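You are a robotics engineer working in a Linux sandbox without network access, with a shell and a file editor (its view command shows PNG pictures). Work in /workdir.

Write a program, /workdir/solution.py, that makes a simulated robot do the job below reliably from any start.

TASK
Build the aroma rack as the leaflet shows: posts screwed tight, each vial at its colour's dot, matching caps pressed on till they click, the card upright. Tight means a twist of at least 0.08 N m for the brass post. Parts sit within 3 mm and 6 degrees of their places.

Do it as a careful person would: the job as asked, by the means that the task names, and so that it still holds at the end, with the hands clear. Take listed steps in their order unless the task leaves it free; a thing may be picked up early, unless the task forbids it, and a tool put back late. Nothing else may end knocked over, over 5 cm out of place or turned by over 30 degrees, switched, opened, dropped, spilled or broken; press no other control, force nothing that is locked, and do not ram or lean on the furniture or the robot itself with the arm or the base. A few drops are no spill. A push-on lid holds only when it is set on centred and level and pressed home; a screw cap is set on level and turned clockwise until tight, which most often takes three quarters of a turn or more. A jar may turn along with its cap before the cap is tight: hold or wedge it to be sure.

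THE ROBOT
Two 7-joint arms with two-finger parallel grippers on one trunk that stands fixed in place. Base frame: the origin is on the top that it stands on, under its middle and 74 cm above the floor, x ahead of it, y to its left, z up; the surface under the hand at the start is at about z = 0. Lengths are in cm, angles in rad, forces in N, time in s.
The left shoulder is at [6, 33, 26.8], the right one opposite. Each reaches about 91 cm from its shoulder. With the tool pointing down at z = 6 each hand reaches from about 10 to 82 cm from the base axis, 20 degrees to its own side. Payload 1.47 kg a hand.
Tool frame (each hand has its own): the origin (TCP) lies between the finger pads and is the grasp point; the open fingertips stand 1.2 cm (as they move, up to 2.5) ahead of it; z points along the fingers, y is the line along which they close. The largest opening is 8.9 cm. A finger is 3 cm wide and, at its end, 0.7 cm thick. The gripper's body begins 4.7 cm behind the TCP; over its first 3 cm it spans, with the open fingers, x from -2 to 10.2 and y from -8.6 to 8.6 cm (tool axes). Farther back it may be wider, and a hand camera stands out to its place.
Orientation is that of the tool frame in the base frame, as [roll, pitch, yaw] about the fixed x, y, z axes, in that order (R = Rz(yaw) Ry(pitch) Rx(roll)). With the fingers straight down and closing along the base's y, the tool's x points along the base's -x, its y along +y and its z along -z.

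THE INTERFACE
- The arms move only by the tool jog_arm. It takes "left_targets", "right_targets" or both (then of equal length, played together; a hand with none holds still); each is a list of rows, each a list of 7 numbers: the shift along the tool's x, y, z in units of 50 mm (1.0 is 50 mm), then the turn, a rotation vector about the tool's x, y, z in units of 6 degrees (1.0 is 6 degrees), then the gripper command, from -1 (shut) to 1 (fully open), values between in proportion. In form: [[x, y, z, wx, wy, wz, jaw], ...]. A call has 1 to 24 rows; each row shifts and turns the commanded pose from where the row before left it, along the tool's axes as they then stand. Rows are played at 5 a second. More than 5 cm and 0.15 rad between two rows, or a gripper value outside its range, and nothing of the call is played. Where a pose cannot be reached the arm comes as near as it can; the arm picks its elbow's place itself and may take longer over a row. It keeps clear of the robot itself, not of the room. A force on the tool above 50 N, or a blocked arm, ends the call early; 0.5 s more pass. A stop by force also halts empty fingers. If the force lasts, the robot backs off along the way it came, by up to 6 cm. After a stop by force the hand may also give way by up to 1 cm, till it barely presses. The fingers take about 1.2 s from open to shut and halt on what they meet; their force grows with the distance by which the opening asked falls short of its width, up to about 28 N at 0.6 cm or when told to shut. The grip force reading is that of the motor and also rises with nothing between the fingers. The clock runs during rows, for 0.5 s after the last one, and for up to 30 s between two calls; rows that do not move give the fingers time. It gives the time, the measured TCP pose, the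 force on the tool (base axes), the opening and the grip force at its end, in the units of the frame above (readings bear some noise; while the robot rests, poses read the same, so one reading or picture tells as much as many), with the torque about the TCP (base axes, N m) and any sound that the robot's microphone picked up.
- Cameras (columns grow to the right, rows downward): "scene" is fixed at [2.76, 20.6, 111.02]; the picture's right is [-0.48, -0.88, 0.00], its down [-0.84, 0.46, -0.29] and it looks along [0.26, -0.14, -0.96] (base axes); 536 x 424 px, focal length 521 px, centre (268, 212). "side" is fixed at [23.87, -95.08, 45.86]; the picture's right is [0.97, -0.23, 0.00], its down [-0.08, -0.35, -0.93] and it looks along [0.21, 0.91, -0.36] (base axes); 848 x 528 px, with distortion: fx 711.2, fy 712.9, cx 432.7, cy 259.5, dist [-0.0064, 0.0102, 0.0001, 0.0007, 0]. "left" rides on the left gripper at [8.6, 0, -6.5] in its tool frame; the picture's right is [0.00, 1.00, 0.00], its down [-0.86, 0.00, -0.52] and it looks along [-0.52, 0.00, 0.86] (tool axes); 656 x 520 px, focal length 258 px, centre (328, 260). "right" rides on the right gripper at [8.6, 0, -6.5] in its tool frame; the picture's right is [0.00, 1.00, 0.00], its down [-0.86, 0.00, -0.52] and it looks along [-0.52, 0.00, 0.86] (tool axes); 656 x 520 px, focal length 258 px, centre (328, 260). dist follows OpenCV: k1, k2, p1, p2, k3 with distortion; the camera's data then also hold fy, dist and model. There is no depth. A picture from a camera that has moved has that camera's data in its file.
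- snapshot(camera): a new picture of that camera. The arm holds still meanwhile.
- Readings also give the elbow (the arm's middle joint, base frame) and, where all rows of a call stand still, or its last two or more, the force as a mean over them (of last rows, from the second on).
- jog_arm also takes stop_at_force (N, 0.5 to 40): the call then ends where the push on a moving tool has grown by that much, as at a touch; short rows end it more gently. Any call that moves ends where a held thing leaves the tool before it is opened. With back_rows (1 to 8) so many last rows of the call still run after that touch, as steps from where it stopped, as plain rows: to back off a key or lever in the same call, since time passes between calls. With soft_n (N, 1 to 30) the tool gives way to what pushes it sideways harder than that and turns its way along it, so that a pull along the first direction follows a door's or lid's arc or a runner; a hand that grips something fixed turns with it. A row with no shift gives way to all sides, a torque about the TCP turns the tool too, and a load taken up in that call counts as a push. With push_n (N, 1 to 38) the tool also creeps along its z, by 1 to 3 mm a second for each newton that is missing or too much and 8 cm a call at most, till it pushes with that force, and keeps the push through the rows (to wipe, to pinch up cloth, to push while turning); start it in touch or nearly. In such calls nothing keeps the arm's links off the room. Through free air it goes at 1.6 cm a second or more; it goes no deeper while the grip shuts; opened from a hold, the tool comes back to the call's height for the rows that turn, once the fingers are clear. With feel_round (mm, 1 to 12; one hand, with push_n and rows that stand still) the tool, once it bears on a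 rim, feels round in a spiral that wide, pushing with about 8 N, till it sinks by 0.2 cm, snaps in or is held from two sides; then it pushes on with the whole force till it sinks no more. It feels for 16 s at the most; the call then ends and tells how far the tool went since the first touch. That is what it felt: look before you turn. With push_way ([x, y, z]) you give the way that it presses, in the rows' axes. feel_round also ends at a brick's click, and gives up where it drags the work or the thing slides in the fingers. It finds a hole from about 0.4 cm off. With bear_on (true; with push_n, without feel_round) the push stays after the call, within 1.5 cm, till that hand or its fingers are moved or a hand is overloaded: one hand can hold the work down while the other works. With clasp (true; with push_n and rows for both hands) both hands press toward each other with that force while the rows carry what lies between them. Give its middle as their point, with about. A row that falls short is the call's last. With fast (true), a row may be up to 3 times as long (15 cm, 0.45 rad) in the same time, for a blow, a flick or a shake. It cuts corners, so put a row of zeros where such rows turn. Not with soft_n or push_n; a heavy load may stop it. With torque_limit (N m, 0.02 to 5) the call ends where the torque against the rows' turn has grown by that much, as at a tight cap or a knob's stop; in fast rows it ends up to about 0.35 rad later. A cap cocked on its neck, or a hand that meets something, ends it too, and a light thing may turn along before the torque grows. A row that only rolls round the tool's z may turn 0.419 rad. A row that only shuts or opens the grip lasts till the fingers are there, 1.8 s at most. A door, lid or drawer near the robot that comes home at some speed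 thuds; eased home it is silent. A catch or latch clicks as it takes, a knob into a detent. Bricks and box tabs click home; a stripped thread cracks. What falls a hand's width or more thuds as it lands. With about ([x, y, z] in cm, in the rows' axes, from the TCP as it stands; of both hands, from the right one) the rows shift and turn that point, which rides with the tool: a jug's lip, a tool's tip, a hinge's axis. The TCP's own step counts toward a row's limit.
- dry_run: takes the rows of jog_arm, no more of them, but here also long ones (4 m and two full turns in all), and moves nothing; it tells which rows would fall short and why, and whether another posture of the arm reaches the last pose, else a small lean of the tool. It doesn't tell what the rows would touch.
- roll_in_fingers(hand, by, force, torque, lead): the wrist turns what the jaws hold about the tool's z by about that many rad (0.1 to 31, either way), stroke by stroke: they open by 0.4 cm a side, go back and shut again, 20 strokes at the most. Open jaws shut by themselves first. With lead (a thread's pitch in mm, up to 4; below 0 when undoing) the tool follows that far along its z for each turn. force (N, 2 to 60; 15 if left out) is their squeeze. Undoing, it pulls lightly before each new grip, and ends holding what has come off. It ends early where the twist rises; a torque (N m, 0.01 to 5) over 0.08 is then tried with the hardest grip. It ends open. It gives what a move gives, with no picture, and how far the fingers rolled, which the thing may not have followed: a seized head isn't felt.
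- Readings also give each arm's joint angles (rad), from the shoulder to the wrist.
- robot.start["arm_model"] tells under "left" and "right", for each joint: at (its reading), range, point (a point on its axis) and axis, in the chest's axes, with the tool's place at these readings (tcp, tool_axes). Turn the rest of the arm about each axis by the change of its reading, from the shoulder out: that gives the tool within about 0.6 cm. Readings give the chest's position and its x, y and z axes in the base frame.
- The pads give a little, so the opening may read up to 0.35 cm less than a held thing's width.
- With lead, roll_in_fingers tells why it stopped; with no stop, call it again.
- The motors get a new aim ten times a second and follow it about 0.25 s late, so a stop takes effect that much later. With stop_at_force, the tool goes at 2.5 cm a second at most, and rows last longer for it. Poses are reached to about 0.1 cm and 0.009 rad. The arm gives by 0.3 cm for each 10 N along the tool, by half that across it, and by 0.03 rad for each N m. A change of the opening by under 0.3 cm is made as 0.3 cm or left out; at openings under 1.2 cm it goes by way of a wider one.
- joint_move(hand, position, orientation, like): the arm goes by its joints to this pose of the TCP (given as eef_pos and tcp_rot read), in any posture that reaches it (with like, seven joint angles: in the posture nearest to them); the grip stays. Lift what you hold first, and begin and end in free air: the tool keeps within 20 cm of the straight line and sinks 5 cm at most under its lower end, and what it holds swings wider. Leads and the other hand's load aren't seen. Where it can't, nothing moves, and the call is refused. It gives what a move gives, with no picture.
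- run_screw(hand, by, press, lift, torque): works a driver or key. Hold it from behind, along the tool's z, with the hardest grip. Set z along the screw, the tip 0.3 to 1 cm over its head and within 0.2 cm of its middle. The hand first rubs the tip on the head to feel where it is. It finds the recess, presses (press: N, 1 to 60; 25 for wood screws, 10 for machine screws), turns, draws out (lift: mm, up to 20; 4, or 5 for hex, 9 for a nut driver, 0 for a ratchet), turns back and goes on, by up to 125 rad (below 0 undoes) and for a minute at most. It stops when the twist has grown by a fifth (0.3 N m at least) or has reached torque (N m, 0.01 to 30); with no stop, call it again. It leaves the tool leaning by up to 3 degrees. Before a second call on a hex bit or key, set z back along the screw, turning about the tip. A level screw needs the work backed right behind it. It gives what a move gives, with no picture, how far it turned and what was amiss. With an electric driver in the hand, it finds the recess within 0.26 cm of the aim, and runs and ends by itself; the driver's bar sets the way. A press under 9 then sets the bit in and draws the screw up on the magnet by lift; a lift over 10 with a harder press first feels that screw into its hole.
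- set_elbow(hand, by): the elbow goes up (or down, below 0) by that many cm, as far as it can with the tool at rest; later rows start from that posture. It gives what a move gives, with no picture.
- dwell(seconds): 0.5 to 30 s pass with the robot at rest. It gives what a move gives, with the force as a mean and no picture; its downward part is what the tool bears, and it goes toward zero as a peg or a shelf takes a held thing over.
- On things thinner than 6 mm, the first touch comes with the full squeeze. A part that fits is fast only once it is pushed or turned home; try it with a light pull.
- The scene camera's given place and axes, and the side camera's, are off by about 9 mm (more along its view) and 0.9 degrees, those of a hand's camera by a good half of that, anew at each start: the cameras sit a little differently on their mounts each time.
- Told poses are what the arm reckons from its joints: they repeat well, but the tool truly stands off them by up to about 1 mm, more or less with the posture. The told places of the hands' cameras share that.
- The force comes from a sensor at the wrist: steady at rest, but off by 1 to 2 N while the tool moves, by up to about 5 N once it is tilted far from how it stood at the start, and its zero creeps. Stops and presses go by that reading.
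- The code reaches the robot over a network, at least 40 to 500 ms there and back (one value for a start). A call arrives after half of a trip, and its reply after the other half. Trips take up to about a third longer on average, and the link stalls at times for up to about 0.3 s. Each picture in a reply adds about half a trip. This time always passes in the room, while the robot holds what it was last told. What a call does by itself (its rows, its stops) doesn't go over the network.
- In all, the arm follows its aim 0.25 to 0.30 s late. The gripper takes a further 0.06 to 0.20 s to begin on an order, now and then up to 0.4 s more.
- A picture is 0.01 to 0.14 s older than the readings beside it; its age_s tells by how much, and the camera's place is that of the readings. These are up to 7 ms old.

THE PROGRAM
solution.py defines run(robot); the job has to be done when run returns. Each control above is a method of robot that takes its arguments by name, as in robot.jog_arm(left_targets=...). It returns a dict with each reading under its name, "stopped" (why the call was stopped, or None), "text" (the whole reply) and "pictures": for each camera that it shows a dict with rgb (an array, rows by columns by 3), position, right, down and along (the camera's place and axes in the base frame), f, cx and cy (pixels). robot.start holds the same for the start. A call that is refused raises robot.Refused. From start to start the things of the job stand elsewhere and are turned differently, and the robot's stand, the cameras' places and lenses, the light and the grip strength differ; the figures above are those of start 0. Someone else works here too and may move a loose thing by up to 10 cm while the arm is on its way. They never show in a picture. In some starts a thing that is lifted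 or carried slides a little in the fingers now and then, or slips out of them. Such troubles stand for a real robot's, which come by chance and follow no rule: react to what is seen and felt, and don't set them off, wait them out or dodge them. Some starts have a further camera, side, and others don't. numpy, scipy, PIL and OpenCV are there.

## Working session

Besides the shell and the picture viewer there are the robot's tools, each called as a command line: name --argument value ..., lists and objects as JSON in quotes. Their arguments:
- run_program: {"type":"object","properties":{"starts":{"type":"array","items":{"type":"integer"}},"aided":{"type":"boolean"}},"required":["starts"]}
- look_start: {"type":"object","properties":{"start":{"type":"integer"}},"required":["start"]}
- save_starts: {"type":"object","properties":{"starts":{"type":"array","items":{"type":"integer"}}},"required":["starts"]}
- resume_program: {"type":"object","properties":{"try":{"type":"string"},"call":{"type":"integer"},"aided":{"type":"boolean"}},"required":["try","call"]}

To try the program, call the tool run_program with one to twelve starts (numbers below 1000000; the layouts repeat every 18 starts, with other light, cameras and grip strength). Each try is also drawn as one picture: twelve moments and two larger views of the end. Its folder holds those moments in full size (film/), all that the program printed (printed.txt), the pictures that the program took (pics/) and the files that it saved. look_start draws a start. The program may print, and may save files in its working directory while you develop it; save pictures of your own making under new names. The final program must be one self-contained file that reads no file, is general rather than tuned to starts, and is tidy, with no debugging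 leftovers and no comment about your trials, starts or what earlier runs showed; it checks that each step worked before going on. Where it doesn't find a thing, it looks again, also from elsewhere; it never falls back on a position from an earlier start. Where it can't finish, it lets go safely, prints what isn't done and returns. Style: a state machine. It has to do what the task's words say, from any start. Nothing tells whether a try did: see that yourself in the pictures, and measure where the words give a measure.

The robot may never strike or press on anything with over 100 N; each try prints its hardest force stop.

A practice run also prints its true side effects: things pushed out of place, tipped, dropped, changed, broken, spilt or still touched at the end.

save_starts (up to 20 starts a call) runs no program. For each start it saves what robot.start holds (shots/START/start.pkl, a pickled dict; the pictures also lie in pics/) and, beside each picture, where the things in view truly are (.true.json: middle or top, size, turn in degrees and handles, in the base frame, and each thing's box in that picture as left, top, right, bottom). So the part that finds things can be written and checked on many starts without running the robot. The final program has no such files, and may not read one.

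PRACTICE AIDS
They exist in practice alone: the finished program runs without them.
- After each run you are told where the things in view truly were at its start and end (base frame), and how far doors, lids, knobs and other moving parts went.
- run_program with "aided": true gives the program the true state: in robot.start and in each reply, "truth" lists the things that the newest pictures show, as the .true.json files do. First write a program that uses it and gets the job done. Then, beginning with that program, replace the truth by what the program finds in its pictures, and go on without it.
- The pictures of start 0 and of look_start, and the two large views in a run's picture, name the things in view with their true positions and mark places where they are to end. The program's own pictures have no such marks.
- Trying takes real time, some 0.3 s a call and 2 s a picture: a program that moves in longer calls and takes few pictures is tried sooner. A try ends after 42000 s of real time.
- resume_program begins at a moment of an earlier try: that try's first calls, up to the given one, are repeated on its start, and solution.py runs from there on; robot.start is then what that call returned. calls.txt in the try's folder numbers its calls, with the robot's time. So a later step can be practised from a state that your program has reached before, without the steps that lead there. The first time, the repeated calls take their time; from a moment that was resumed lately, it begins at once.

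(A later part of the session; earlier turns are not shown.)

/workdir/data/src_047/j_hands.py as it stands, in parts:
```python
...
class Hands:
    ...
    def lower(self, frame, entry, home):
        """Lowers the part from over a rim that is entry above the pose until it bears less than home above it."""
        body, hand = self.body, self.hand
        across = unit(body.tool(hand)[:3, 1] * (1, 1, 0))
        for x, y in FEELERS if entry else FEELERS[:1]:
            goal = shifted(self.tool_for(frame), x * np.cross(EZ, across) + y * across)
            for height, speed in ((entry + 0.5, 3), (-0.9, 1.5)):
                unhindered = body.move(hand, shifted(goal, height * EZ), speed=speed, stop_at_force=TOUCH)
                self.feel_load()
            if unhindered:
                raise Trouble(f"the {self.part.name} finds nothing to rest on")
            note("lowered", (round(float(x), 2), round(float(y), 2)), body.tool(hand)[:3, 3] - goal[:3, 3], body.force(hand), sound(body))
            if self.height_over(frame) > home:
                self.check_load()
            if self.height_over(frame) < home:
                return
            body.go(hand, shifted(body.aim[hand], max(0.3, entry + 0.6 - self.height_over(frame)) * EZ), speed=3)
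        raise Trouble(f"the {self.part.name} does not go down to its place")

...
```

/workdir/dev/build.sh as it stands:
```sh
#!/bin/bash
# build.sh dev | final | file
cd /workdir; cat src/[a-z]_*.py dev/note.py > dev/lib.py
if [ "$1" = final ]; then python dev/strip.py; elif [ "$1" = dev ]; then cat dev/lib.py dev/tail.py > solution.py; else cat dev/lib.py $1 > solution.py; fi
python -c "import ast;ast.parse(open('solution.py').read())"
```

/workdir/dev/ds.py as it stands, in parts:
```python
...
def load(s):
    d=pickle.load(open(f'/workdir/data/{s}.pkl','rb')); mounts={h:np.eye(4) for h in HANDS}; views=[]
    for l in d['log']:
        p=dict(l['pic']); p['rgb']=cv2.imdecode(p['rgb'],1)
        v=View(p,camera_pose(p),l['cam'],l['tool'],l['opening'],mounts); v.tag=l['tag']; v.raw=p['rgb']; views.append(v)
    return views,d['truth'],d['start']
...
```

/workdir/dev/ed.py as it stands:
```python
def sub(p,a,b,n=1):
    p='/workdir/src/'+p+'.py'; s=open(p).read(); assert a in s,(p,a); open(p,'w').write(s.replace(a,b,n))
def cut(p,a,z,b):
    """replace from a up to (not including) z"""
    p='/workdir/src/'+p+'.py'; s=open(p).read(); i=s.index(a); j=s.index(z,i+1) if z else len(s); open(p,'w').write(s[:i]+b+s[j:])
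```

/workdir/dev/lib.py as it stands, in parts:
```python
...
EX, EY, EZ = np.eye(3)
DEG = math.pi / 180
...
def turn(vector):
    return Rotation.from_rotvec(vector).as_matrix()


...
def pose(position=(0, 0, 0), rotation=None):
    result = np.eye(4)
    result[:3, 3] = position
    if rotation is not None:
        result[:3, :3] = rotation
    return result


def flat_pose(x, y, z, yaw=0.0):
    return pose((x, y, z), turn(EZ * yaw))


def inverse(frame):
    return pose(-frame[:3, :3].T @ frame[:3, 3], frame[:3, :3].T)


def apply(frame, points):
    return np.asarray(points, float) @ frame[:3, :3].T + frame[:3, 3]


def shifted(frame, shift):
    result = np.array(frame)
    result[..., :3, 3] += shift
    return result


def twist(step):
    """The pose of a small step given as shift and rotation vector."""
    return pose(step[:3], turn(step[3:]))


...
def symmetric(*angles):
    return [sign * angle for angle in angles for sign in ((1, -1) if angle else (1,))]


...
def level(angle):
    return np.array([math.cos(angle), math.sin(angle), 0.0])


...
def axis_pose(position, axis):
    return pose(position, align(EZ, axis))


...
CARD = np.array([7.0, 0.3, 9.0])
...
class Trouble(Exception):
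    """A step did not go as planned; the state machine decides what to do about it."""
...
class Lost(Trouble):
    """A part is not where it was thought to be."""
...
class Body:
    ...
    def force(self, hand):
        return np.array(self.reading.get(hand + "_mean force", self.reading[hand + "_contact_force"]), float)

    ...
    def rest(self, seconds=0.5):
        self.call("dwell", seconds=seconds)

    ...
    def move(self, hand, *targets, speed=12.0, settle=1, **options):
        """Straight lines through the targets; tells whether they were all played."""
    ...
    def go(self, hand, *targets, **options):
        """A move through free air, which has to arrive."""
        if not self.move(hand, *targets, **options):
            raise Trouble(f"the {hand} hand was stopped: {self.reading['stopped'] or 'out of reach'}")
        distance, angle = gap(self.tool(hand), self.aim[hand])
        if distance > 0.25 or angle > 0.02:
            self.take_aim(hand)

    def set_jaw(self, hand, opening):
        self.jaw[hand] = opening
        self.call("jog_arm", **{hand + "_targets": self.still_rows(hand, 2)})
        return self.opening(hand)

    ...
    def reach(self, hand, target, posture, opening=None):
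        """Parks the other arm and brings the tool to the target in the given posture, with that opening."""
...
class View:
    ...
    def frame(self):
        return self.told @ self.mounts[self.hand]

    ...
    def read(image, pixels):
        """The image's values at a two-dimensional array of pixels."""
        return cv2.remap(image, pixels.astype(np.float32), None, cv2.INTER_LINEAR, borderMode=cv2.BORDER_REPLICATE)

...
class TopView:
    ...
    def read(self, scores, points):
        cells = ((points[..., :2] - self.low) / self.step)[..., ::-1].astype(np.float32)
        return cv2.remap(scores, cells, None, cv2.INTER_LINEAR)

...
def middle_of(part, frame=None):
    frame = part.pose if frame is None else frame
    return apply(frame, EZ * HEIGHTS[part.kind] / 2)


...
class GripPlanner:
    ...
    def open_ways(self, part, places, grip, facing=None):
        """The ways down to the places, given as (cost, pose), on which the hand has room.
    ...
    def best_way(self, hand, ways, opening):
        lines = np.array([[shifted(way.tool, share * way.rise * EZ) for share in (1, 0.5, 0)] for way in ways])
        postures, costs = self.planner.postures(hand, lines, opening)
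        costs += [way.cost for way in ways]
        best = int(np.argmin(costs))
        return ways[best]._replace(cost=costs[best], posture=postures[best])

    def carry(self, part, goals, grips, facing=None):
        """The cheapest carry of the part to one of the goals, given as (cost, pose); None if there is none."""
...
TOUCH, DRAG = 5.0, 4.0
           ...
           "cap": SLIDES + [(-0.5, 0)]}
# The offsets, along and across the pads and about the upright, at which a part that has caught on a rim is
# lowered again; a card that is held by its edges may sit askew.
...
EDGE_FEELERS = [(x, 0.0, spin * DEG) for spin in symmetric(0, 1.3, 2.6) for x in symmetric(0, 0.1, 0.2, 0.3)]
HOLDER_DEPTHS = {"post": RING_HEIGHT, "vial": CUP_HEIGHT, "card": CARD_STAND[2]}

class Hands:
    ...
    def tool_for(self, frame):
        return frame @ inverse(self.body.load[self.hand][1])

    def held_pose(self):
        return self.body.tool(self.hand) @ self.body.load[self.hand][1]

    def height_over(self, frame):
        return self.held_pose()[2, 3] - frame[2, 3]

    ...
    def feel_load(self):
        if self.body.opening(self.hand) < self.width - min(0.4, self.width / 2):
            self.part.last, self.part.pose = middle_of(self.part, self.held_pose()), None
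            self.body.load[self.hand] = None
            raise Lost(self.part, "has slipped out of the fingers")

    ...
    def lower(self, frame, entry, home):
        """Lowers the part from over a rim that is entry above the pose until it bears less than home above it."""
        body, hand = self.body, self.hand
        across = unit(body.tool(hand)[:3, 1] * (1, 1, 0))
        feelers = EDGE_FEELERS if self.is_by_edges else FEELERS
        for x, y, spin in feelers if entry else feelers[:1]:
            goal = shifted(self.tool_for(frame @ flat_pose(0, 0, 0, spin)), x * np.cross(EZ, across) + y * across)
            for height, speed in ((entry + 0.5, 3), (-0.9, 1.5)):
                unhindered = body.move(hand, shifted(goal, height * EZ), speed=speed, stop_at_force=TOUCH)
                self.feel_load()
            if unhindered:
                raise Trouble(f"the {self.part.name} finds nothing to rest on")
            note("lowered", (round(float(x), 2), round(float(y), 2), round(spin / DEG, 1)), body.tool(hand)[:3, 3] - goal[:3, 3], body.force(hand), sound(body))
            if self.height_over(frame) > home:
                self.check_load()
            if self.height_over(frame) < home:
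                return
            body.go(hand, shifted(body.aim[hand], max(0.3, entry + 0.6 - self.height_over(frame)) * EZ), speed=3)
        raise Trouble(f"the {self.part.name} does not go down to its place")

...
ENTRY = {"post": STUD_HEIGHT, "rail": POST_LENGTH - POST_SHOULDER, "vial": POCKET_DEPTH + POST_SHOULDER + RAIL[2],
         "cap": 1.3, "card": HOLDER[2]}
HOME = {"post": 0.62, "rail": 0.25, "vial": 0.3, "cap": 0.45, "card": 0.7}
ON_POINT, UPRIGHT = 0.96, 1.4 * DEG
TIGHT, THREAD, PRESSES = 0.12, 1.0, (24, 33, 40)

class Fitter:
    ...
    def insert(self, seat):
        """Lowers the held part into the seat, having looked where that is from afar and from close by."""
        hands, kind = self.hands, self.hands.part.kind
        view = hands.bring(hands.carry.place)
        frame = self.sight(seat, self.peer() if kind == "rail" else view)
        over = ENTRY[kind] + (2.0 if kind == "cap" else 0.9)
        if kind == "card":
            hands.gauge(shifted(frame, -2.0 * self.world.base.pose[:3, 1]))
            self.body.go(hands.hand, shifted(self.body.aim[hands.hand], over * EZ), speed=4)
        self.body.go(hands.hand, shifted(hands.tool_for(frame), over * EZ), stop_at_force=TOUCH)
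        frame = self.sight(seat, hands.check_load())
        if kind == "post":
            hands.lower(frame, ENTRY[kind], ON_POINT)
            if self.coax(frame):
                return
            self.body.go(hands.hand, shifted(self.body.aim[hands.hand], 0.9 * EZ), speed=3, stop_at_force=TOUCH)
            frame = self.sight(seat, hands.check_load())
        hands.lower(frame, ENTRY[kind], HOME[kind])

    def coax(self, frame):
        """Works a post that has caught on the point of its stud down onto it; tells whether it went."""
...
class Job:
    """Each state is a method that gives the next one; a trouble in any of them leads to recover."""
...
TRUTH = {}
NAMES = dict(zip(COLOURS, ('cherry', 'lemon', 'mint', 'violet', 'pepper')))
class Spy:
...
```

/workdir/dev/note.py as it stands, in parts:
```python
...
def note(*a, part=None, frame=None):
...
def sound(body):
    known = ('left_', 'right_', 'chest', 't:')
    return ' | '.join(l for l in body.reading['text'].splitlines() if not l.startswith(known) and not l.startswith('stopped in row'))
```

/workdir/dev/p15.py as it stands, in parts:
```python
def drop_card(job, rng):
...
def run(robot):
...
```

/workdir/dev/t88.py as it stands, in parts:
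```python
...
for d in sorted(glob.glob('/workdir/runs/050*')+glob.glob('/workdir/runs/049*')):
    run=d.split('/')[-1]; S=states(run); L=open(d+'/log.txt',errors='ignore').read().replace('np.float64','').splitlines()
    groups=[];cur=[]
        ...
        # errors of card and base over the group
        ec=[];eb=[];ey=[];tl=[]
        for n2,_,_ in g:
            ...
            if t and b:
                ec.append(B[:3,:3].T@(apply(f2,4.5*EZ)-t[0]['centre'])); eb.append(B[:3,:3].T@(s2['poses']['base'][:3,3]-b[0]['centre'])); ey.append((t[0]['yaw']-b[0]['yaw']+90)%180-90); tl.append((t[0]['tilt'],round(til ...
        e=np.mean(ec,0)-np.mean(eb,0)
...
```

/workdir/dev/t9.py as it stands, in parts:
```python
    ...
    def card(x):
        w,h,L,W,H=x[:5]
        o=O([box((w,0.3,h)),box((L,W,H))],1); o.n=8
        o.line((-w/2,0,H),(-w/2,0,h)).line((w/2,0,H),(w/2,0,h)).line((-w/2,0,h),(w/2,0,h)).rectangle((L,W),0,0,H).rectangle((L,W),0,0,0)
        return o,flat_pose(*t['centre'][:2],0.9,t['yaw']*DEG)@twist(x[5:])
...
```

```bash
cd /workdir/dev; sed -e "s/ey.append((t\[0\]\['yaw'\]-b\[0\]\['yaw'\]+90)%180-90)/ey.append((t[0]['yaw']-b[0]['yaw']+90)%180-90); tl.append((t[0]['tilt'],round(tilt(f2)\/DEG,1)))/" -e "s/ec=\[\];eb=\[\];ey=\[\]/ec=[];eb=[];ey=[];tl=[]/" -e "s/'tool x,z.slot'.*/'griph',round(inverse(s['load'][1])[2,3],1),'tilt',[tl[i] for i in (0,min(1,len(tl)-1),len(tl)\/\/2,-1)],'z',[round(g[i][2],2) for i in (0,len(g)\/\/2,-1)])/" t84.py > t88.py; timeout 500 python t88.py 2>&1 | grep edge | sed 's/rel err along.across//; s/np.float64//g' | cut -c1-190 | tail -48
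```

```text
0 469 309 edge r n 7 ok  (-0.3, 0.0, 0.0)  [0.01 0.09] yaw 0.0 griph 7.5 tilt [(0, 0.3), (0, 0.3), (0, 0.3), (1, 0.7)] z [1.1, 1.21, 0.0]
0 469 337 edge l n 1 ok  (0.0, 0.0, 0.0)  [0.02 0.07] yaw 0.0 griph 7.0 tilt [(1, 0.4), (1, 0.4), (1, 0.4), (1, 0.4)] z [-0.07, -0.07, -0.07]
0 469 367 edge r n 1 ok  (0.0, 0.0, 0.0)  [0.07 0.13] yaw 0.0 griph 7.4 tilt [(1, 0.5), (1, 0.5), (1, 0.5), (1, 0.5)] z [-0.16, -0.16, -0.16]
0 470 177 edge l n 35 BAD (-0.3, 0.0, -2.6)  [0.03 0.09] yaw -0.6 griph 7.3 tilt [(1, 0.5), (1, 0.3), (0, 0.6), (0, 0.4)] z [1.17, 1.17, 1.21]
0 470 222 edge l n 35 BAD (-0.3, 0.0, -2.6)  [-0.08 -0.03] yaw -0.9 griph 7.3 tilt [(1, 0.5), (1, 0.5), (0, 0.2), (0, 0.4)] z [1.08, 1.09, 1.01]
0 470 267 edge l n 35 BAD (-0.3, 0.0, -2.6)  [0.04 0.09] yaw -0.3 griph 7.2 tilt [(0, 0.4), (1, 0.5), (0, 0.2), (0, 0.6)] z [1.17, 1.08, 1.04]
0 470 312 edge r n 17 ok  (-0.1, 0.0, -1.3)  [-0.03  0.16] yaw 1.0 griph 7.2 tilt [(0, 0.5), (0, 0.2), (0, 0.4), (0, 0.2)] z [1.08, 1.17, -0.02]
0 470 353 edge l n 7 ok  (-0.3, 0.0, 0.0)  [-0.01  0.  ] yaw -0.9 griph 7.1 tilt [(0, 0.7), (0, 0.6), (0, 0.8), (0, 0.6)] z [1.15, 1.14, -0.05]
0 470 386 edge l n 35 BAD (-0.3, 0.0, -2.6)  [0.03 0.01] yaw -1.3 griph 7.4 tilt [(1, 0.7), (1, 0.7), (0, 0.7), (1, 0.8)] z [1.16, 1.17, 1.16]
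0 470 431 edge r n 35 BAD (-0.3, 0.0, -2.6)  [ 0.01 -0.07] yaw -0.3 griph 7.3 tilt [(0, 0.8), (0, 0.8), (0, 0.7), (1, 0.9)] z [1.14, 1.14, 1.14]
0 470 476 edge l n 1 ok  (0.0, 0.0, 0.0)  [-0.13  0.03] yaw 0.0 griph 7.3 tilt [(1, 0.5), (1, 0.5), (1, 0.5), (1, 0.5)] z [-0.06, -0.06, -0.06]
0 470 491 edge l n 35 BAD (-0.3, 0.0, -2.6)  [-0.22  0.01] yaw 2.3 griph 7.7 tilt [(3, 0.6), (3, 0.4), (3, 0.7), (2, 0.6)] z [1.24, 1.29, 1.41]
0 470 536 edge l n 17 ok  (-0.1, 0.0, -1.3)  [ 0.07 -0.03] yaw 1.9 griph 7.7 tilt [(1, 0.6), (1, 0.6), (1, 0.8), (0, 0.7)] z [1.18, 1.14, -0.07]
0 470 580 edge l n 35 BAD (-0.3, 0.0, -2.6)  [0.05 0.06] yaw -1.0 griph 7.2 tilt [(1, 0.8), (1, 0.8), (1, 0.7), (0, 0.6)] z [1.12, 1.07, 1.05]
0 470 625 edge r n 35 BAD (-0.3, 0.0, -2.6)  [0.02 0.02] yaw 0.0 griph 7.1 tilt [(0, 0.7), (0, 0.7), (0, 1.0), (0, 0.8)] z [1.12, 1.16, 1.14]
0 470 670 edge l n 8 ok  (0.0, 0.0, 1.3)  [ 0.03 -0.02] yaw -1.0 griph 7.1 tilt [(1, 0.8), (1, 0.8), (0, 0.3), (0, 0.7)] z [0.99, 1.0, -0.11]
0 470 692 edge l n 1 ok  (0.0, 0.0, 0.0)  [0.06 0.14] yaw 0.0 griph 7.3 tilt [(1, 0.9), (1, 0.9), (1, 0.9), (1, 0.9)] z [-0.09, -0.09, -0.09]
0 470 720 edge l n 15 ok  (0.0, 0.0, -1.3)  [0.08 0.01] yaw 0.7 griph 7.3 tilt [(1, 0.8), (0, 0.3), (0, 0.2), (1, 0.6)] z [1.02, 1.0, -0.15]
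0 471 201 edge r n 2 ok  (0.1, 0.0, 0.0)  [ 0.11 -0.26] yaw -0.5 griph 7.4 tilt [(0, 0.1), (0, 0.4), (0, 0.4), (0, 0.4)] z [1.23, -0.02, -0.02]
0 471 248 edge l n 1 ok  (0.0, 0.0, 0.0)  [-0.05  0.04] yaw 1.0 griph 7.4 tilt [(0, 0.1), (0, 0.1), (0, 0.1), (0, 0.1)] z [0.01, 0.01, 0.01]
0 471 304 edge l n 1 ok  (0.0, 0.0, 0.0)  [0.03 0.07] yaw 1.0 griph 7.4 tilt [(0, 0.1), (0, 0.1), (0, 0.1), (0, 0.1)] z [0.01, 0.01, 0.01]
0 471 339 edge r n 17 ok  (-0.1, 0.0, -1.3)  [ 0.1  -0.12] yaw 0.7 griph 7.3 tilt [(0, 0.1), (0, 0.1), (0, 0.4), (0, 0.3)] z [1.09, 1.21, -0.01]
0 471 376 edge l n 3 ok  (-0.1, 0.0, 0.0)  [ 0.   -0.06] yaw -0.7 griph 7.4 tilt [(0, 0.3), (0, 0.2), (0, 0.2), (0, 0.4)] z [1.19, 1.14, -0.01]
0 475 194 edge r n 35 BAD (-0.3, 0.0, -2.6)  [-0.03 -0.35] yaw -1.0 griph 7.5 tilt [(1, 0.4), (1, 0.5), (0, 0.2), (0, 0.3)] z [1.64, 1.27, 1.26]
0 475 239 edge r n 8 ok  (0.0, 0.0, 1.3)  [-0.08 -0.03] yaw -1.0 griph 7.5 tilt [(0, 0.4), (0, 0.4), (1, 0.7), (0, 0.6)] z [1.07, 1.06, -0.1]
0 475 273 edge r n 35 BAD (-0.3, 0.0, -2.6)  [-0.04 -0.32] yaw -1.3 griph 7.4 tilt [(1, 0.2), (1, 0.4), (1, 0.3), (1, 0.2)] z [1.17, 1.17, 1.2]
0 475 328 edge r n 1 ok  (0.0, 0.0, 0.0)  [-0.03 -0.12] yaw 0.0 griph 7.4 tilt [(1, 0.9), (1, 0.9), (1, 0.9), (1, 0.9)] z [-0.1, -0.1, -0.1]
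0 475 343 edge r n 7 ok  (-0.3, 0.0, 0.0)  [-0.06 -0.22] yaw 0.0 griph 7.0 tilt [(1, 0.6), (1, 0.4), (1, 0.3), (2, 0.3)] z [1.18, 1.14, -0.02]
0 475 371 edge r n 35 BAD (-0.3, 0.0, -2.6)  [-0.07 -0.29] yaw -1.0 griph 7.4 tilt [(1, 0.3), (0, 0.4), (0, 0.5), (1, 0.4)] z [1.19, 1.18, 1.21]
0 475 422 edge r n 8 ok  (0.0, 0.0, 1.3)  [-0.16 -0.1 ] yaw -0.6 griph 7.3 tilt [(1, 0.5), (1, 0.5), (1, 0.7), (0, 0.6)] z [1.02, 1.05, -0.17]
0 475 447 edge r n 35 BAD (-0.3, 0.0, -2.6)  [-0.03 -0.34] yaw -1.0 griph 7.3 tilt [(1, 0.3), (1, 0.2), (1, 0.2), (0, 0.5)] z [1.14, 1.18, 1.15]
0 478 202 edge l n 1 ok  (0.0, 0.0, 0.0)  [ 0.02 -0.19] yaw 1.0 griph 6.9 tilt [(1, 0.3), (1, 0.3), (1, 0.3), (1, 0.3)] z [-0.12, -0.12, -0.12]
0 478 242 edge l n 1 ok  (0.0, 0.0, 0.0)  [ 0.05 -0.12] yaw 1.0 griph 7.3 tilt [(0, 0.3), (0, 0.3), (0, 0.3), (0, 0.3)] z [-0.12, -0.12, -0.12]
0 478 264 edge l n 1 ok  (0.0, 0.0, 0.0)  [ 0.08 -0.02] yaw 0.0 griph 7.0 tilt [(0, 0.4), (0, 0.4), (0, 0.4), (0, 0.4)] z [-0.06, -0.06, -0.06]
0 478 279 edge l n 1 ok  (0.0, 0.0, 0.0)  [ 0.09 -0.09] yaw 0.0 griph 7.2 tilt [(0, 0.5), (0, 0.5), (0, 0.5), (0, 0.5)] z [-0.08, -0.08, -0.08]
0 478 304 edge l n 4 ok  (0.2, 0.0, 0.0)  [0.11 0.23] yaw -0.5 griph 8.3 tilt [(2, 0.4), (2, 0.3), (2, 0.3), (1, 0.3)] z [1.24, 1.19, -0.08]
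0 478 329 edge l n 1 ok  (0.0, 0.0, 0.0)  [ 0.03 -0.05] yaw 0.0 griph 7.4 tilt [(1, 0.6), (1, 0.6), (1, 0.6), (1, 0.6)] z [-0.06, -0.06, -0.06]
0 478 358 edge l n 1 ok  (0.0, 0.0, 0.0)  [ 0.1  -0.01] yaw 0.0 griph 7.3 tilt [(0, 0.4), (0, 0.4), (0, 0.4), (0, 0.4)] z [-0.07, -0.07, -0.07]
0 482 182 edge l n 35 BAD (-0.3, 0.0, -2.6)  [0.07 0.05] yaw 0.6 griph 6.9 tilt [(1, 0.4), (1, 0.4), (1, 0.2), (1, 0.5)] z [1.11, 0.99, 1.01]
0 482 233 edge r n 1 ok  (0.0, 0.0, 0.0)  [0.04 0.09] yaw 1.0 griph 7.4 tilt [(0, 0.3), (0, 0.3), (0, 0.3), (0, 0.3)] z [-0.02, -0.02, -0.02]
0 482 265 edge l n 35 BAD (-0.3, 0.0, -2.6)  [ 0.02 -0.02] yaw 0.7 griph 7.3 tilt [(1, 0.5), (1, 0.5), (0, 0.7), (1, 0.7)] z [1.06, 1.11, 1.11]
0 482 310 edge l n 3 ok  (-0.1, 0.0, 0.0)  [-0.01 -0.  ] yaw 0.0 griph 7.3 tilt [(0, 0.5), (1, 0.7), (1, 0.7), (1, 0.7)] z [0.88, 0.97, -0.22]
0 482 347 edge l n 35 BAD (-0.3, 0.0, -2.6)  [0.1  0.02] yaw 0.0 griph 7.4 tilt [(0, 0.6), (1, 0.5), (0, 0.6), (0, 0.5)] z [0.92, 1.11, 1.13]
0 482 392 edge l n 35 BAD (-0.3, 0.0, -2.6)  [0.04 0.01] yaw 0.0 griph 7.3 tilt [(0, 0.4), (0, 0.4), (1, 0.4), (0, 0.2)] z [0.93, 1.0, 0.9]
0 482 437 edge r n 35 BAD (-0.3, 0.0, -2.6)  [-0.06  0.15] yaw 0.0 griph 7.4 tilt [(0, 0.6), (0, 0.6), (0, 0.2), (1, 0.6)] z [1.15, 1.16, 1.17]
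0 482 482 edge l n 1 ok  (0.0, 0.0, 0.0)  [-0.03  0.12] yaw 0.0 griph 7.3 tilt [(1, 0.7), (1, 0.7), (1, 0.7), (1, 0.7)] z [-0.15, -0.15, -0.15]
0 482 507 edge l n 35 BAD (-0.3, 0.0, -2.6)  [ 0.03 -0.  ] yaw 0.4 griph 7.3 tilt [(1, 0.4), (1, 0.4), (0, 0.8), (0, 0.6)] z [0.94, 1.12, 1.11]
0 482 552 edge l n 3 ok  (-0.1, 0.0, 0.0)  [0.02 0.04] yaw 0.0 griph 7.2 tilt [(1, 0.8), (0, 0.8), (0, 0.8), (1, 0.5)] z [0.88, 0.84, -0.16]
```

```bash
cd /workdir/dev; cat > _e.py <<'E'
from ed import *
sub('a_head','''def twist(step):''','''def swung(frame, pivot, vector):
    """The pose turned by the rotation vector about the pivot."""
    return pose(pivot, turn(vector)) @ shifted(frame, -pivot)


def twist(step):''')
cut('j_hands','# The offsets, along and across the pads','HOLDER_DEPTHS','''# The offsets, along and across the pads, at which a part that has caught on a rim is lowered again; a card that
# is held by its edges only has to find the line of its slot.
FEELERS = [np.zeros(3)] + [radius * level((first + angle) * DEG) for radius, first in
                           ((0.1, 0), (0.2, 0), (0.2, 45), (0.3, 0)) for angle in (0, 180, 90, 270)]
EDGE_FEELERS = [0.065 * step * EX for step in symmetric(*range(8))]
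''')
sub('j_hands','''        for x, y, spin in feelers if entry else feelers[:1]:
            goal = shifted(self.tool_for(frame @ flat_pose(0, 0, 0, spin)), x * np.cross(EZ, across) + y * across)
''','''        for x, y, _ in feelers if entry else feelers[:1]:
            goal = shifted(self.tool_for(frame), x * np.cross(EZ, across) + y * across)
''')
sub('j_hands',"round(float(y), 2), round(spin / DEG, 1)),","round(float(y), 2)),")
sub('k_fit','''TIGHT, THREAD, PRESSES =''','''CANT, GUIDING = 12 * DEG, 15.0
TIGHT, THREAD, PRESSES =''')
sub('k_fit','''        hands.lower(frame, ENTRY[kind], HOME[kind])

''','''        if hands.is_by_edges:
            self.sidle(frame)
        else:
            hands.lower(frame, ENTRY[kind], HOME[kind])

    def sidle(self, frame):
        """Enters a card that is held by its edges corner first, slides it to the slot's end and rights it there."""
        body, hands, hand = self.body, self.hands, self.hands.hand
        along, across = self.world.base.pose[:3, :2].T
        corner = frame[:3, 3] + CARD[0] / 2 * along
        hands.lower(shifted(swung(frame, corner, CANT * across), -0.7 * along), ENTRY["card"], HOME["card"])
        body.go(hand, shifted(body.aim[hand], 0.6 * EZ), speed=2)
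        body.move(hand, shifted(body.aim[hand], 1.2 * along), speed=0.8, stop_at_force=TOUCH)
        note("sidled", (hands.held_pose() - swung(frame, corner, CANT * across))[:3, 3] @ self.world.base.pose[:3, :3], body.force(hand), sound(body))
        body.go(hand, shifted(body.aim[hand], -0.08 * along), speed=1)
        upright = swung(body.aim[hand], corner + ENTRY["card"] * EZ, -CANT * across)
        if body.move(hand, upright, speed=2, stop_at_force=GUIDING):
            note("righted", (hands.held_pose() - frame)[:3, 3] @ self.world.base.pose[:3, :3], body.force(hand))
            body.move(hand, shifted(upright, -1.2 * EZ), speed=1, stop_at_force=TOUCH)
        note("sunk", (hands.held_pose() - frame)[:3, 3] @ self.world.base.pose[:3, :3], body.force(hand), sound(body))
        hands.feel_load()
        if hands.height_over(frame) > HOME["card"]:
            raise Trouble("the card does not go down to its place")

''')
E
python _e.py; cd ..; cat dev/note.py dev/tail.py | head -120
```

```text
import pickle, os, sys
np.set_printoptions(precision=2, suppress=True, linewidth=200)
TRUTH = {}
NAMES = dict(zip(COLOURS, ('cherry', 'lemon', 'mint', 'violet', 'pepper')))
class Spy:
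    def __init__(self, robot):
        self._r = robot; self.start = robot.start; self.Refused = robot.Refused; self.n = 0; self.t = 0; self.pics = 0
        TRUTH['spy'] = self
    def __getattr__(self, name):
        f = getattr(self._r, name)
        def g(**k):
            self.n += 1; self.pics += name == 'snapshot'
            try: r = f(**k)
            except self.Refused as e:
                if name == 'joint_move':
                    b = TRUTH['eyes'].body
                    note('REFUSED', k['hand'], 'from', b.posture(k['hand']), 'like', np.array(k['like']), 'at', np.array(k['position']), 'other', b.posture(OTHER[k['hand']]), b.opening(k['hand']))
                raise
            self.t = r.get('t', self.t)
            if r.get('truth'): TRUTH['now'] = r['truth']
            if name == 'snapshot' and 'eyes' in TRUTH:
                e = TRUTH['eyes']; h = k['camera']; p = dict(r['pictures'][h]); p['rgb'] = cv2.imencode('.png', np.asarray(p['rgb']))[1]
                with open('state.pkl', 'ab') as f_:
                    pickle.dump(dict(n=self.pics, hand=h, pic=p, mounts=dict(e.mounts), tfc=e.tool_from_camera[h], opening=e.body.opening(h), board=e.world.board,
                        poses={q.name: q.pose for q in e.world.parts}, seats={q.name: q.seat for q in e.world.parts}, truth=r.get('truth'), load=e.body.load[h] and (e.body.load[h][0].name, e.body.load[h][1]),
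                        q={x: e.body.posture(x) for x in HANDS}), f_)
            return r
        return g
def note(*a, part=None, frame=None):
    extra = ''
    if part is not None and 'now' in TRUTH:
        name = {'vial': NAMES.get(part.colour), 'cap': part.colour}.get(part.kind, part.kind)
        c = middle_of(part, frame)
        ts = [t for t in TRUTH['now'] if name in t['name']]
        if ts:
            t = min(ts, key=lambda t: length(c - t['centre'])); extra = f"| err {c - t['centre']} tilt {t['tilt']} est {tilt(frame)/DEG:.1f}"
            if a[0] == 'in hand':
                b = TRUTH['eyes'].body; h = [h for h in HANDS if b.load[h]][0]; extra += f" true in hand {apply(inverse(b.tool(h)), t['centre'])}"
    s = TRUTH.get('spy')
    if s is None: return
    with open('log.txt', 'a') as f_:
        print(' '.join(str(y) for y in [f'[{s.n} {s.t:.0f}s p{s.pics}]', *[f'{x:.2f}' if isinstance(x, (float, np.floating)) else x for x in a], extra]).replace('\n', ''), file=f_)

def sound(body):
    known = ('left_', 'right_', 'chest', 't:')
    return ' | '.join(l for l in body.reading['text'].splitlines() if not l.startswith(known) and not l.startswith('stopped in row'))

def run(robot):
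    job = Job(Spy(robot)); TRUTH['eyes'] = job.eyes
    job.run(); note('END')
```

```bash
cd /workdir/dev; for f in p12 p13; do echo "## $f"; cat $f.py; done; cat tro.sh
```

```text
## p12

def restore(robot):
    r = robot.dwell(seconds=0.5)
    st = min(EMB['states'], key=lambda s: sum(length(s['q'][h] - r[h + '_joint angles']) for h in HANDS))
    start = dict(r); start.update(EMB['start']); start['pictures'] = {h: robot.snapshot(camera=h)['pictures'][h] for h in HANDS}
    spy = Spy(robot); spy.start = start
    job = Job(spy); TRUTH['eyes'] = job.eyes; w = job.world
    job.eyes.mounts.update(st['mounts']); job.eyes.tool_from_camera = st['tfc']; w.board = st['board']
    for p in w.parts:
        p.pose, p.seat = st['poses'][p.name], st['seats'][p.name]; p.done = p is not w.card
    w.dots = [v.colour for v in sorted(w.vials, key=lambda v: v.seat[0, 3])]
    for h in HANDS: job.body.jaw[h] = job.body.opening(h)
    return job

def run(robot):
    job = restore(robot)
    w, body, hands, eyes, part, fitter = job.world, job.body, job.hands, job.eyes, job.world.card, job.fitter
    seat, carry = hands.grips.next_carry(part, w.free_seats(part))
    hands.approach(part, carry); hand = carry.hand; hands.lift()
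    view = hands.bring(carry.place)
    frame = fitter.sight(seat, view)
    hands.gauge(w.base.pose @ shifted(seat, -2.0 * EY))
    body.go(hand, shifted(body.aim[hand], 2.1 * EZ), speed=4)
    body.go(hand, shifted(hands.tool_for(frame), 2.1 * EZ), stop_at_force=TOUCH)
    frame = fitter.sight(seat, hands.check_load())
    for dx, dy in [(0, 0.15), (0, -0.15), (0, 0.25), (0, -0.25), (0.25, 0), (-0.25, 0), (0.2, 0.2), (-0.2, -0.2), (-0.25, 0.15)]:
        goal = hands.tool_for(frame @ pose((dx, dy, 0)))
        body.move(hand, shifted(goal, 1.7 * EZ), speed=3, stop_at_force=TOUCH)
        body.move(hand, shifted(goal, -0.6 * EZ), speed=1.5, stop_at_force=TOUCH)
        h0 = hands.height_over(frame); t0 = body.reading['t']
        if h0 > 0.3:
            body.call('jog_arm', **{hand + '_targets': body.still_rows(hand, 4)}, push_n=8, feel_round=3, push_way=(-body.tool(hand)[2, :3]).tolist())
            body.take_aim(hand)
        note('FEEL', (dx, dy), h0, hands.height_over(frame), (inverse(frame) @ hands.held_pose())[:3, 3], body.reading['t'] - t0, body.force(hand), body.reading['stopped'], [l[:200] for l in body.reading['text'].splitlines() if 'feel' in l or 'felt' in l or 'touch' in l])
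        body.go(hand, shifted(body.aim[hand], (2.1 - hands.height_over(frame)) * EZ), speed=3)
        frame = fitter.sight(seat, hands.check_load())
    hands.lower(frame, 1.18, 0.3)
    hands.release(frame); body.back_off(hand)
## p13

def run(robot):
    job = Job(Spy(robot)); TRUTH['eyes'] = job.eyes
    job.survey(); job.eyes.snap('left')
    for part in job.world.parts:
        if part.pose is not None: note('FOUND', part.name, part=part, frame=part.pose)
#!/bin/bash
for d in /workdir/runs/$1*; do echo "== $(basename $d)"; grep -aE "TROUBLE|doubt|visit|touched|REVISIT|PUSH|detect|guided|lowered \(\([^0]|lowered.*0\.[12]\)" $d/log.txt | grep -v "has slipped" | sed -e 's/np.float64//g; s/; the commanded.*//; s/was stopped: stopped[^:]*:/:/; s/  */ /g' | cut -c1-130 | head -${2:-14}; done
```

```bash
cd /workdir/dev; python - <<'E'
s=open('p15.py').read()
s=s[:s.index('def run(robot):')]+'''def run(robot):
    job = Job(Spy(robot)); TRUTH['eyes'] = job.eyes; w, body, hands = job.world, job.body, job.hands
    plain, drops, rng = job.insert, [0], np.random.default_rng(int(robot.start['right_eef_pos'][0] * 100))
    def insert():
        part, hand = job.part, hands.hand
        if part.kind == 'vial' and sum(not v.done for v in w.vials) == 1 and drops[0] < 3:
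            drops[0] += 1
            spot = apply(w.board, (rng.uniform(-7, 3), rng.uniform(26, 31), 0))
            frame = axis_pose((*spot[:2], 6.0), EZ + 0.25 * level(rng.uniform(0, 6.3)))
            ways = hands.grips.open_ways(part, [(0.0, frame)], job.carry.grip)
            way = hands.grips.best_way(hand, [x._replace(rise=0.1) for x in ways], job.carry.grip.opening) if ways else None
            if way and way.cost < np.inf:
                body.reach(hand, way.tool, way.posture)
                part.pose = hands.held_pose()
                body.set_jaw(hand, 5.0); body.move(hand, shifted(body.aim[hand], 8 * EZ)); body.set_jaw(hand, 0.0); body.rest(2)
                note('DROP vial', frame[:3, 3], [(apply(inverse(w.board), t['centre']), t['yaw'], t['tilt']) for t in body.robot._r.snapshot(camera='scene').get('truth', []) if NAMES[part.colour] in t['name']])
                body.load[hand] = None; part.last, part.pose = middle_of(part, frame), None
                raise Lost(part, 'has slipped out of the fingers')
        return plain()
    job.insert = insert
    job.run(); note('END')
    job.survey = job.choose
    for trial in range(4):
        if not all(p.done for p in w.parts): break
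        job.tries.clear(); job.hemmed_in.clear(); job.hands.grips.avoid.clear(); job.hands.grips.failures.clear()
        try:
            drop_card(job, rng)
        except Trouble as trouble:
            note('HARNESS', trouble); job.part, job.trouble, job.failed = w.card, trouble, None; w.card.doubted = True; job.survey = job.recover
        job.run(); note('END', w.card.done); job.survey = job.choose
'''
open('p16.py','w').write(s)
E
cd ..; dev/build.sh dev/p16.py
```

```text
(no output)
```

run_program --starts '[470,475,480,482,486,489]' --aided true

```text
start 470: the program ran to its end; ended at 2121 s after 1135 calls; force stops 0; side effects: none; picture: runs/051_start470/film.png
truly, at the start (base frame, cm): aroma rack base middle [20.4, 2.2, 2.6], turned -90.0 degrees; holed rail middle [42.2, -9.0, 1.4], turned 178.0 degrees; cherry vial middle [28.2, 27.2, 5.8], turned -90.0 degrees; lemon vial middle [25.2, 34.2, 5.8], turned -90.0 degrees; mint vial middle [35.2, 27.2, 5.8], turned -90.0 degrees; violet vial middle [18.2, 34.2, 5.8], turned -90.0 degrees; pepper vial middle [32.2, 34.2, 5.8], turned -90.0 degrees; key card middle [40.2, -25.8, 5.4], turned -90.0 degrees; brass post middle [12.4, 23.0, 0.8], turned -87.0 degrees; brass post middle [16.3, -24.1, 1.7], turned -144.0 degrees; red vial cap middle [25.2, -29.8, 1.8], turned -90.0 degrees; yellow vial cap middle [27.6, -24.3, 1.8], turned 103.0 degrees; green vial cap middle [37.0, -27.5, 1.8], turned -33.0 degrees; purple vial cap middle [34.7, -22.8, 1.8], turned -90.0 degrees; black vial cap middle [23.3, -34.0, 1.8], turned 88.0 degrees; beige work board middle [30.7, 2.2, 1.6], turned -90.0 degrees
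truly, at the end (base frame, cm): aroma rack base middle [20.4, 2.1, 2.6], turned -90.0 degrees; holed rail middle [20.8, 6.1, 7.8], turned -90.0 degrees; cherry vial middle [20.7, 14.9, 7.0], turned 45.0 degrees; lemon vial middle [20.7, 10.5, 7.0], turned 120.0 degrees; mint vial middle [20.7, 6.1, 7.0], turned -74.0 degrees; violet vial middle [20.8, 1.8, 7.0], turned -30.0 degrees; pepper vial middle [20.8, -2.7, 7.0], turned -33.0 degrees; key card middle [20.8, -12.2, 7.6], turned -90.0 degrees; brass post middle [20.7, -6.5, 5.9], turned -37.0 degrees; brass post middle [20.7, 18.7, 5.9], turned 32.0 degrees; red vial cap middle [20.7, 14.9, 11.6], turned 60.0 degrees; yellow vial cap middle [20.7, 10.5, 11.6], turned 88.0 degrees; green vial cap middle [20.7, 6.1, 11.6], turned 87.0 degrees; purple vial cap middle [20.8, 1.8, 11.6], turned 0.0 degrees; black vial cap middle [20.8, -2.7, 11.6], turned 148.0 degrees
The aroma rack is built.
The aroma rack is built.
The aroma rack is built.
The aroma rack is built.
The aroma rack is built.

start 475: the program ran to its end; ended at 2358 s after 1100 calls; force stops 1, the hardest at 50 N; side effects: none; picture: runs/051_start475/film.png
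truly, at the start (base frame, cm): aroma rack base middle [15.6, -6.8, 2.3], turned -102.0 degrees; holed rail middle [49.8, -5.2, 1.4], turned -121.0 degrees; cherry vial middle [33.2, 12.2, 5.8], turned -90.0 degrees; lemon vial middle [30.2, 19.2, 5.8], turned -90.0 degrees; mint vial middle [40.2, 12.2, 5.8], turned -90.0 degrees; violet vial middle [23.2, 19.2, 5.8], turned -90.0 degrees; pepper vial middle [37.2, 19.2, 5.8], turned -90.0 degrees; key card middle [45.2, -40.8, 5.4], turned -90.0 degrees; brass post middle [26.4, 9.0, 1.7], turned -71.0 degrees; brass post middle [17.5, -31.1, 0.8], turned -81.0 degrees; red vial cap middle [30.2, -44.8, 1.8], turned -90.0 degrees; yellow vial cap middle [34.8, -35.0, 1.8], turned 51.0 degrees; green vial cap middle [37.1, -43.0, 1.8], turned 73.0 degrees; purple vial cap middle [39.7, -37.8, 1.8], turned -90.0 degrees; black vial cap middle [9.0, -43.2, 0.9], turned 92.0 degrees; beige work board middle [35.7, -12.8, 1.6], turned -90.0 degrees
truly, at the end (base frame, cm): aroma rack base middle [30.7, -12.7, 2.6], turned -100.0 degrees; holed rail middle [31.7, -8.8, 7.8], turned -100.0 degrees; cherry vial middle [33.3, -0.2, 7.0], turned 125.0 degrees; lemon vial middle [32.5, -4.5, 7.0], turned -116.0 degrees; mint vial middle [31.8, -8.8, 7.0], turned -159.0 degrees; violet vial middle [31.0, -13.2, 7.0], turned -84.0 degrees; pepper vial middle [30.2, -17.6, 7.0], turned 36.0 degrees; key card middle [36.4, -25.5, 1.0], turned -7.0 degrees; brass post middle [33.9, 3.6, 5.9], turned -109.0 degrees; brass post middle [29.5, -21.2, 5.9], turned 71.0 degrees; red vial cap middle [33.3, -0.2, 11.6], turned 5.0 degrees; yellow vial cap middle [32.5, -4.5, 11.6], turned -111.0 degrees; green vial cap middle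 [31.8, -8.8, 11.6], turned -131.0 degrees; purple vial cap middle [31.0, -13.2, 11.6], turned 35.0 degrees; black vial cap middle [30.2, -17.5, 11.6], turned -95.0 degrees
The aroma rack is built.
The aroma rack is built.
The aroma rack is built.
Not done (the card could not be fitted): card.

start 480: the program ran to its end; ended at 1166 s after 555 calls; force stops 0; side effects: none; picture: runs/051_start480/film.png
truly, at the start (base frame, cm): aroma rack base middle [19.5, -6.9, 2.6], turned -90.0 degrees; holed rail middle [38.2, -13.7, 1.4], turned 110.0 degrees; cherry vial middle [27.3, 18.1, 5.8], turned -90.0 degrees; lemon vial middle [24.3, 25.1, 5.8], turned -90.0 degrees; mint vial middle [34.3, 18.2, 5.8], turned -90.0 degrees; violet vial middle [17.3, 25.1, 5.8], turned -90.0 degrees; pepper vial middle [31.3, 25.1, 5.8], turned -90.0 degrees; key card middle [39.4, -34.8, 5.4], turned -90.0 degrees; brass post middle [9.8, 13.9, 0.8], turned 61.0 degrees; brass post middle [19.2, -35.0, 1.7], turned -34.0 degrees; red vial cap middle [24.8, -41.5, 1.8], turned -176.0 degrees; yellow vial cap middle [27.1, -23.0, 1.8], turned -81.0 degrees; green vial cap middle [34.7, -40.1, 1.8], turned -2.0 degrees; purple vial cap middle [34.8, -34.5, 1.8], turned 9.0 degrees; black vial cap middle [17.4, -38.9, 1.8], turned -90.0 degrees; aroma rack leaflet middle [57.7, -44.0, 13.3], turned -89.0 degrees
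truly, at the end (base frame, cm): aroma rack base middle [19.6, -6.9, 2.6], turned -90.0 degrees; holed rail middle [19.8, -2.8, 7.8], turned 90.0 degrees; cherry vial middle [19.9, 6.0, 7.0], turned -75.0 degrees; lemon vial middle [19.9, 1.6, 7.0], turned 179.0 degrees; mint vial middle [19.8, -2.8, 7.0], turned 89.0 degrees; violet vial middle [19.9, -7.2, 7.0], turned -43.0 degrees; pepper vial middle [35.6, 52.9, 1.2], turned 75.0 degrees; key card middle [39.4, -34.8, 5.4], turned -90.0 degrees; brass post middle [20.0, 9.7, 5.9], turned 165.0 degrees; red vial cap middle [24.8, -41.5, 1.8], turned -176.0 degrees; yellow vial cap middle [27.1, -23.0, 1.8], turned -81.0 degrees; green vial cap middle [34.7, -40.1, 1.8], turned -2.0 degrees; purple vial cap middle [34.8, -34.5, 1.8], turned 9.0 degrees; black vial cap middle [17.4, -38.9, 1.8], turned -90.0 degrees
Not done (the black vial could not be fitted): black vial, red cap, yellow cap, green cap, purple cap, black cap, card.

start 482: the program ran to its end; ended at 1141 s after 518 calls; force stops 0; side effects: none; picture: runs/051_start482/film.png
truly, at the start (base frame, cm): aroma rack base middle [19.3, 1.1, 2.6], turned -90.0 degrees; holed rail middle [34.1, 0.0, 1.4], turned 75.0 degrees; cherry vial middle [27.0, 26.1, 5.8], turned -90.0 degrees; lemon vial middle [24.0, 33.1, 5.8], turned -90.0 degrees; mint vial middle [34.0, 26.1, 5.8], turned -90.0 degrees; violet vial middle [17.0, 33.1, 5.8], turned -90.0 degrees; pepper vial middle [31.0, 33.1, 5.8], turned -90.0 degrees; key card middle [39.2, -26.8, 5.4], turned -90.0 degrees; brass post middle [11.3, 23.4, 1.1], turned -180.0 degrees; brass post middle [16.9, -23.2, 1.7], turned 51.0 degrees; red vial cap middle [22.2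, -34.0, 1.8], turned 1.0 degrees; yellow vial cap middle [26.7, -21.5, 1.8], turned 62.0 degrees; green vial cap middle [35.6, -34.4, 1.8], turned -47.0 degrees; purple vial cap middle [35.0, -24.2, 1.8], turned -173.0 degrees; black vial cap middle [18.5, -29.2, 1.8], turned 46.0 degrees; beige work board middle [29.6, 1.1, 1.6], turned -90.0 degrees
truly, at the end (base frame, cm): aroma rack base middle [19.2, 1.0, 2.6], turned -89.0 degrees; holed rail middle [34.1, 0.0, 1.4], turned 75.0 degrees; cherry vial middle [27.0, 26.1, 5.8], turned -90.0 degrees; lemon vial middle [24.0, 33.1, 5.8], turned -90.0 degrees; mint vial middle [34.0, 26.1, 5.8], turned -90.0 degrees; violet vial middle [17.0, 33.1, 5.8], turned -90.0 degrees; pepper vial middle [31.0, 33.1, 5.8], turned -90.0 degrees; key card middle [39.2, -26.8, 5.4], turned -90.0 degrees; brass post middle [29.6, 17.3, 1.7], turned 90.0 degrees; brass post middle [19.3, 17.6, 5.9], turned -133.0 degrees; red vial cap middle [22.2, -34.0, 1.8], turned 1.0 degrees; yellow vial cap middle [26.7, -21.5, 1.8], turned 62.0 degrees; green vial cap middle [35.6, -34.4, 1.8], turned -47.0 degrees; purple vial cap middle [35.0, -24.2, 1.8], turned -173.0 degrees; black vial cap middle [18.5, -29.2, 1.8], turned 46.0 degrees
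Not done (the post 2 could not be fitted): post 2, rail, red vial, yellow vial, green vial, purple vial, black vial, red cap, yellow cap, green cap, purple cap, black cap, card.

start 486: the program ran to its end; ended at 2457 s after 1239 calls; force stops 0; side effects: none; picture: runs/051_start486/film.png
truly, at the start (base frame, cm): aroma rack base middle [22.7, 6.3, 2.6], turned 86.0 degrees; holed rail middle [43.6, 14.7, 1.4], turned 56.0 degrees; cherry vial middle [32.0, 32.9, 5.8], turned -91.0 degrees; lemon vial middle [29.1, 39.9, 5.8], turned -91.0 degrees; mint vial middle [39.0, 32.8, 5.8], turned -91.0 degrees; violet vial middle [22.1, 40.1, 5.8], turned -91.0 degrees; pepper vial middle [36.1, 39.8, 5.8], turned -91.0 degrees; key card middle [43.0, -20.3, 5.4], turned -91.0 degrees; brass post middle [19.1, 32.6, 1.7], turned 119.0 degrees; brass post middle [23.6, -17.0, 3.7], turned -91.0 degrees; red vial cap middle [26.2, -29.2, 1.8], turned 84.0 degrees; yellow vial cap middle [31.1, -19.2, 1.8], turned 133.0 degrees; green vial cap middle [35.4, -26.7, 1.8], turned -6.0 degrees; purple vial cap middle [40.0, -14.9, 1.8], turned 88.0 degrees; black vial cap middle [23.0, -22.3, 1.8], turned 154.0 degrees; beige work board middle [34.0, 7.9, 1.6], turned -91.0 degrees
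truly, at the end (base frame, cm): aroma rack base middle [23.0, 8.3, 2.6], turned 88.0 degrees; holed rail middle [22.6, 4.2, 7.8], turned 88.0 degrees; cherry vial middle [22.3, -4.5, 7.0], turned -93.0 degrees; lemon vial middle [22.4, -0.1, 7.0], turned 11.0 degrees; mint vial middle [22.6, 4.3, 7.0], turned -132.0 degrees; violet vial middle [22.7, 8.7, 7.0], turned 177.0 degrees; pepper vial middle [22.8, 13.1, 7.0], turned -140.0 degrees; key card middle [23.0, 22.6, 7.6], turned -92.0 degrees; brass post middle [22.2, -8.3, 5.9], turned 73.0 degrees; brass post middle [22.9, 16.9, 5.9], turned -88.0 degrees; red vial cap middle [22.3, -4.5, 11.6], turned 142.0 degrees; yellow vial cap middle [22.4, -0.1, 11.6], turned 164.0 degrees; green vial cap middle [22.6, 4.3, 11.6], turned 162.0 degrees; purple vial cap middle [22.7, 8.7, 11.6], turned 11.0 degrees; black vial cap middle [22.8, 13.1, 11.6], turned 17.0 degrees
The aroma rack is built.
The aroma rack is built.
The aroma rack is built.
The aroma rack is built.
The aroma rack is built.

start 489: the program ran to its end; ended at 2022 s after 880 calls; force stops 0; side effects: none; picture: runs/051_start489/film.png
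truly, at the start (base frame, cm): aroma rack base middle [20.4, 2.2, 2.6], turned -90.0 degrees; holed rail middle [33.0, -1.2, 1.4], turned 85.0 degrees; cherry vial middle [28.2, 27.2, 5.8], turned -90.0 degrees; lemon vial middle [25.2, 34.2, 5.8], turned -90.0 degrees; mint vial middle [35.2, 27.2, 5.8], turned -90.0 degrees; violet vial middle [18.2, 34.2, 5.8], turned -90.0 degrees; pepper vial middle [32.2, 34.2, 5.8], turned -90.0 degrees; key card middle [40.2, -25.8, 5.4], turned -90.0 degrees; brass post middle [12.8, 24.7, 1.1], turned -145.0 degrees; brass post middle [21.3, -19.5, 1.7], turned 150.0 degrees; red vial cap middle [25.2, -29.8, 1.8], turned -90.0 degrees; yellow vial cap middle [26.1, -21.6, 1.8], turned -93.0 degrees; green vial cap middle [30.4, -33.8, 1.8], turned 11.0 degrees; purple vial cap middle [32.6, -26.1, 1.8], turned -67.0 degrees; black vial cap middle [18.2, -29.8, 1.8], turned -90.0 degrees; beige work board middle [30.7, 2.2, 1.6], turned -90.0 degrees
truly, at the end (base frame, cm): aroma rack base middle [22.9, 4.0, 2.6], turned -89.0 degrees; holed rail middle [23.2, 8.1, 7.8], turned 91.0 degrees; cherry vial middle [23.0, 16.8, 7.0], turned 120.0 degrees; lemon vial middle [23.2, 12.4, 7.0], turned -73.0 degrees; mint vial middle [23.1, 8.0, 7.0], turned -104.0 degrees; violet vial middle [23.3, 3.6, 7.0], turned -32.0 degrees; pepper vial middle [23.2, -0.8, 7.0], turned 106.0 degrees; key card middle [43.7, -25.7, 1.7], turned 90.0 degrees; brass post middle [23.3, -4.6, 5.9], turned 23.0 degrees; brass post middle [23.0, 20.6, 5.9], turned -78.0 degrees; red vial cap middle [23.0, 16.8, 11.6], turned -119.0 degrees; yellow vial cap middle [23.2, 12.4, 11.6], turned -152.0 degrees; green vial cap middle [23.1, 8.0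, 11.6], turned -18.0 degrees; purple vial cap middle [23.3, 3.6, 11.6], turned -65.0 degrees; black vial cap middle [23.2, -0.8, 11.6], turned -150.0 degrees
The aroma rack is built.
The aroma rack is built.
The aroma rack is built.
The aroma rack is built.
Not done (the card cannot be gripped): card.
```

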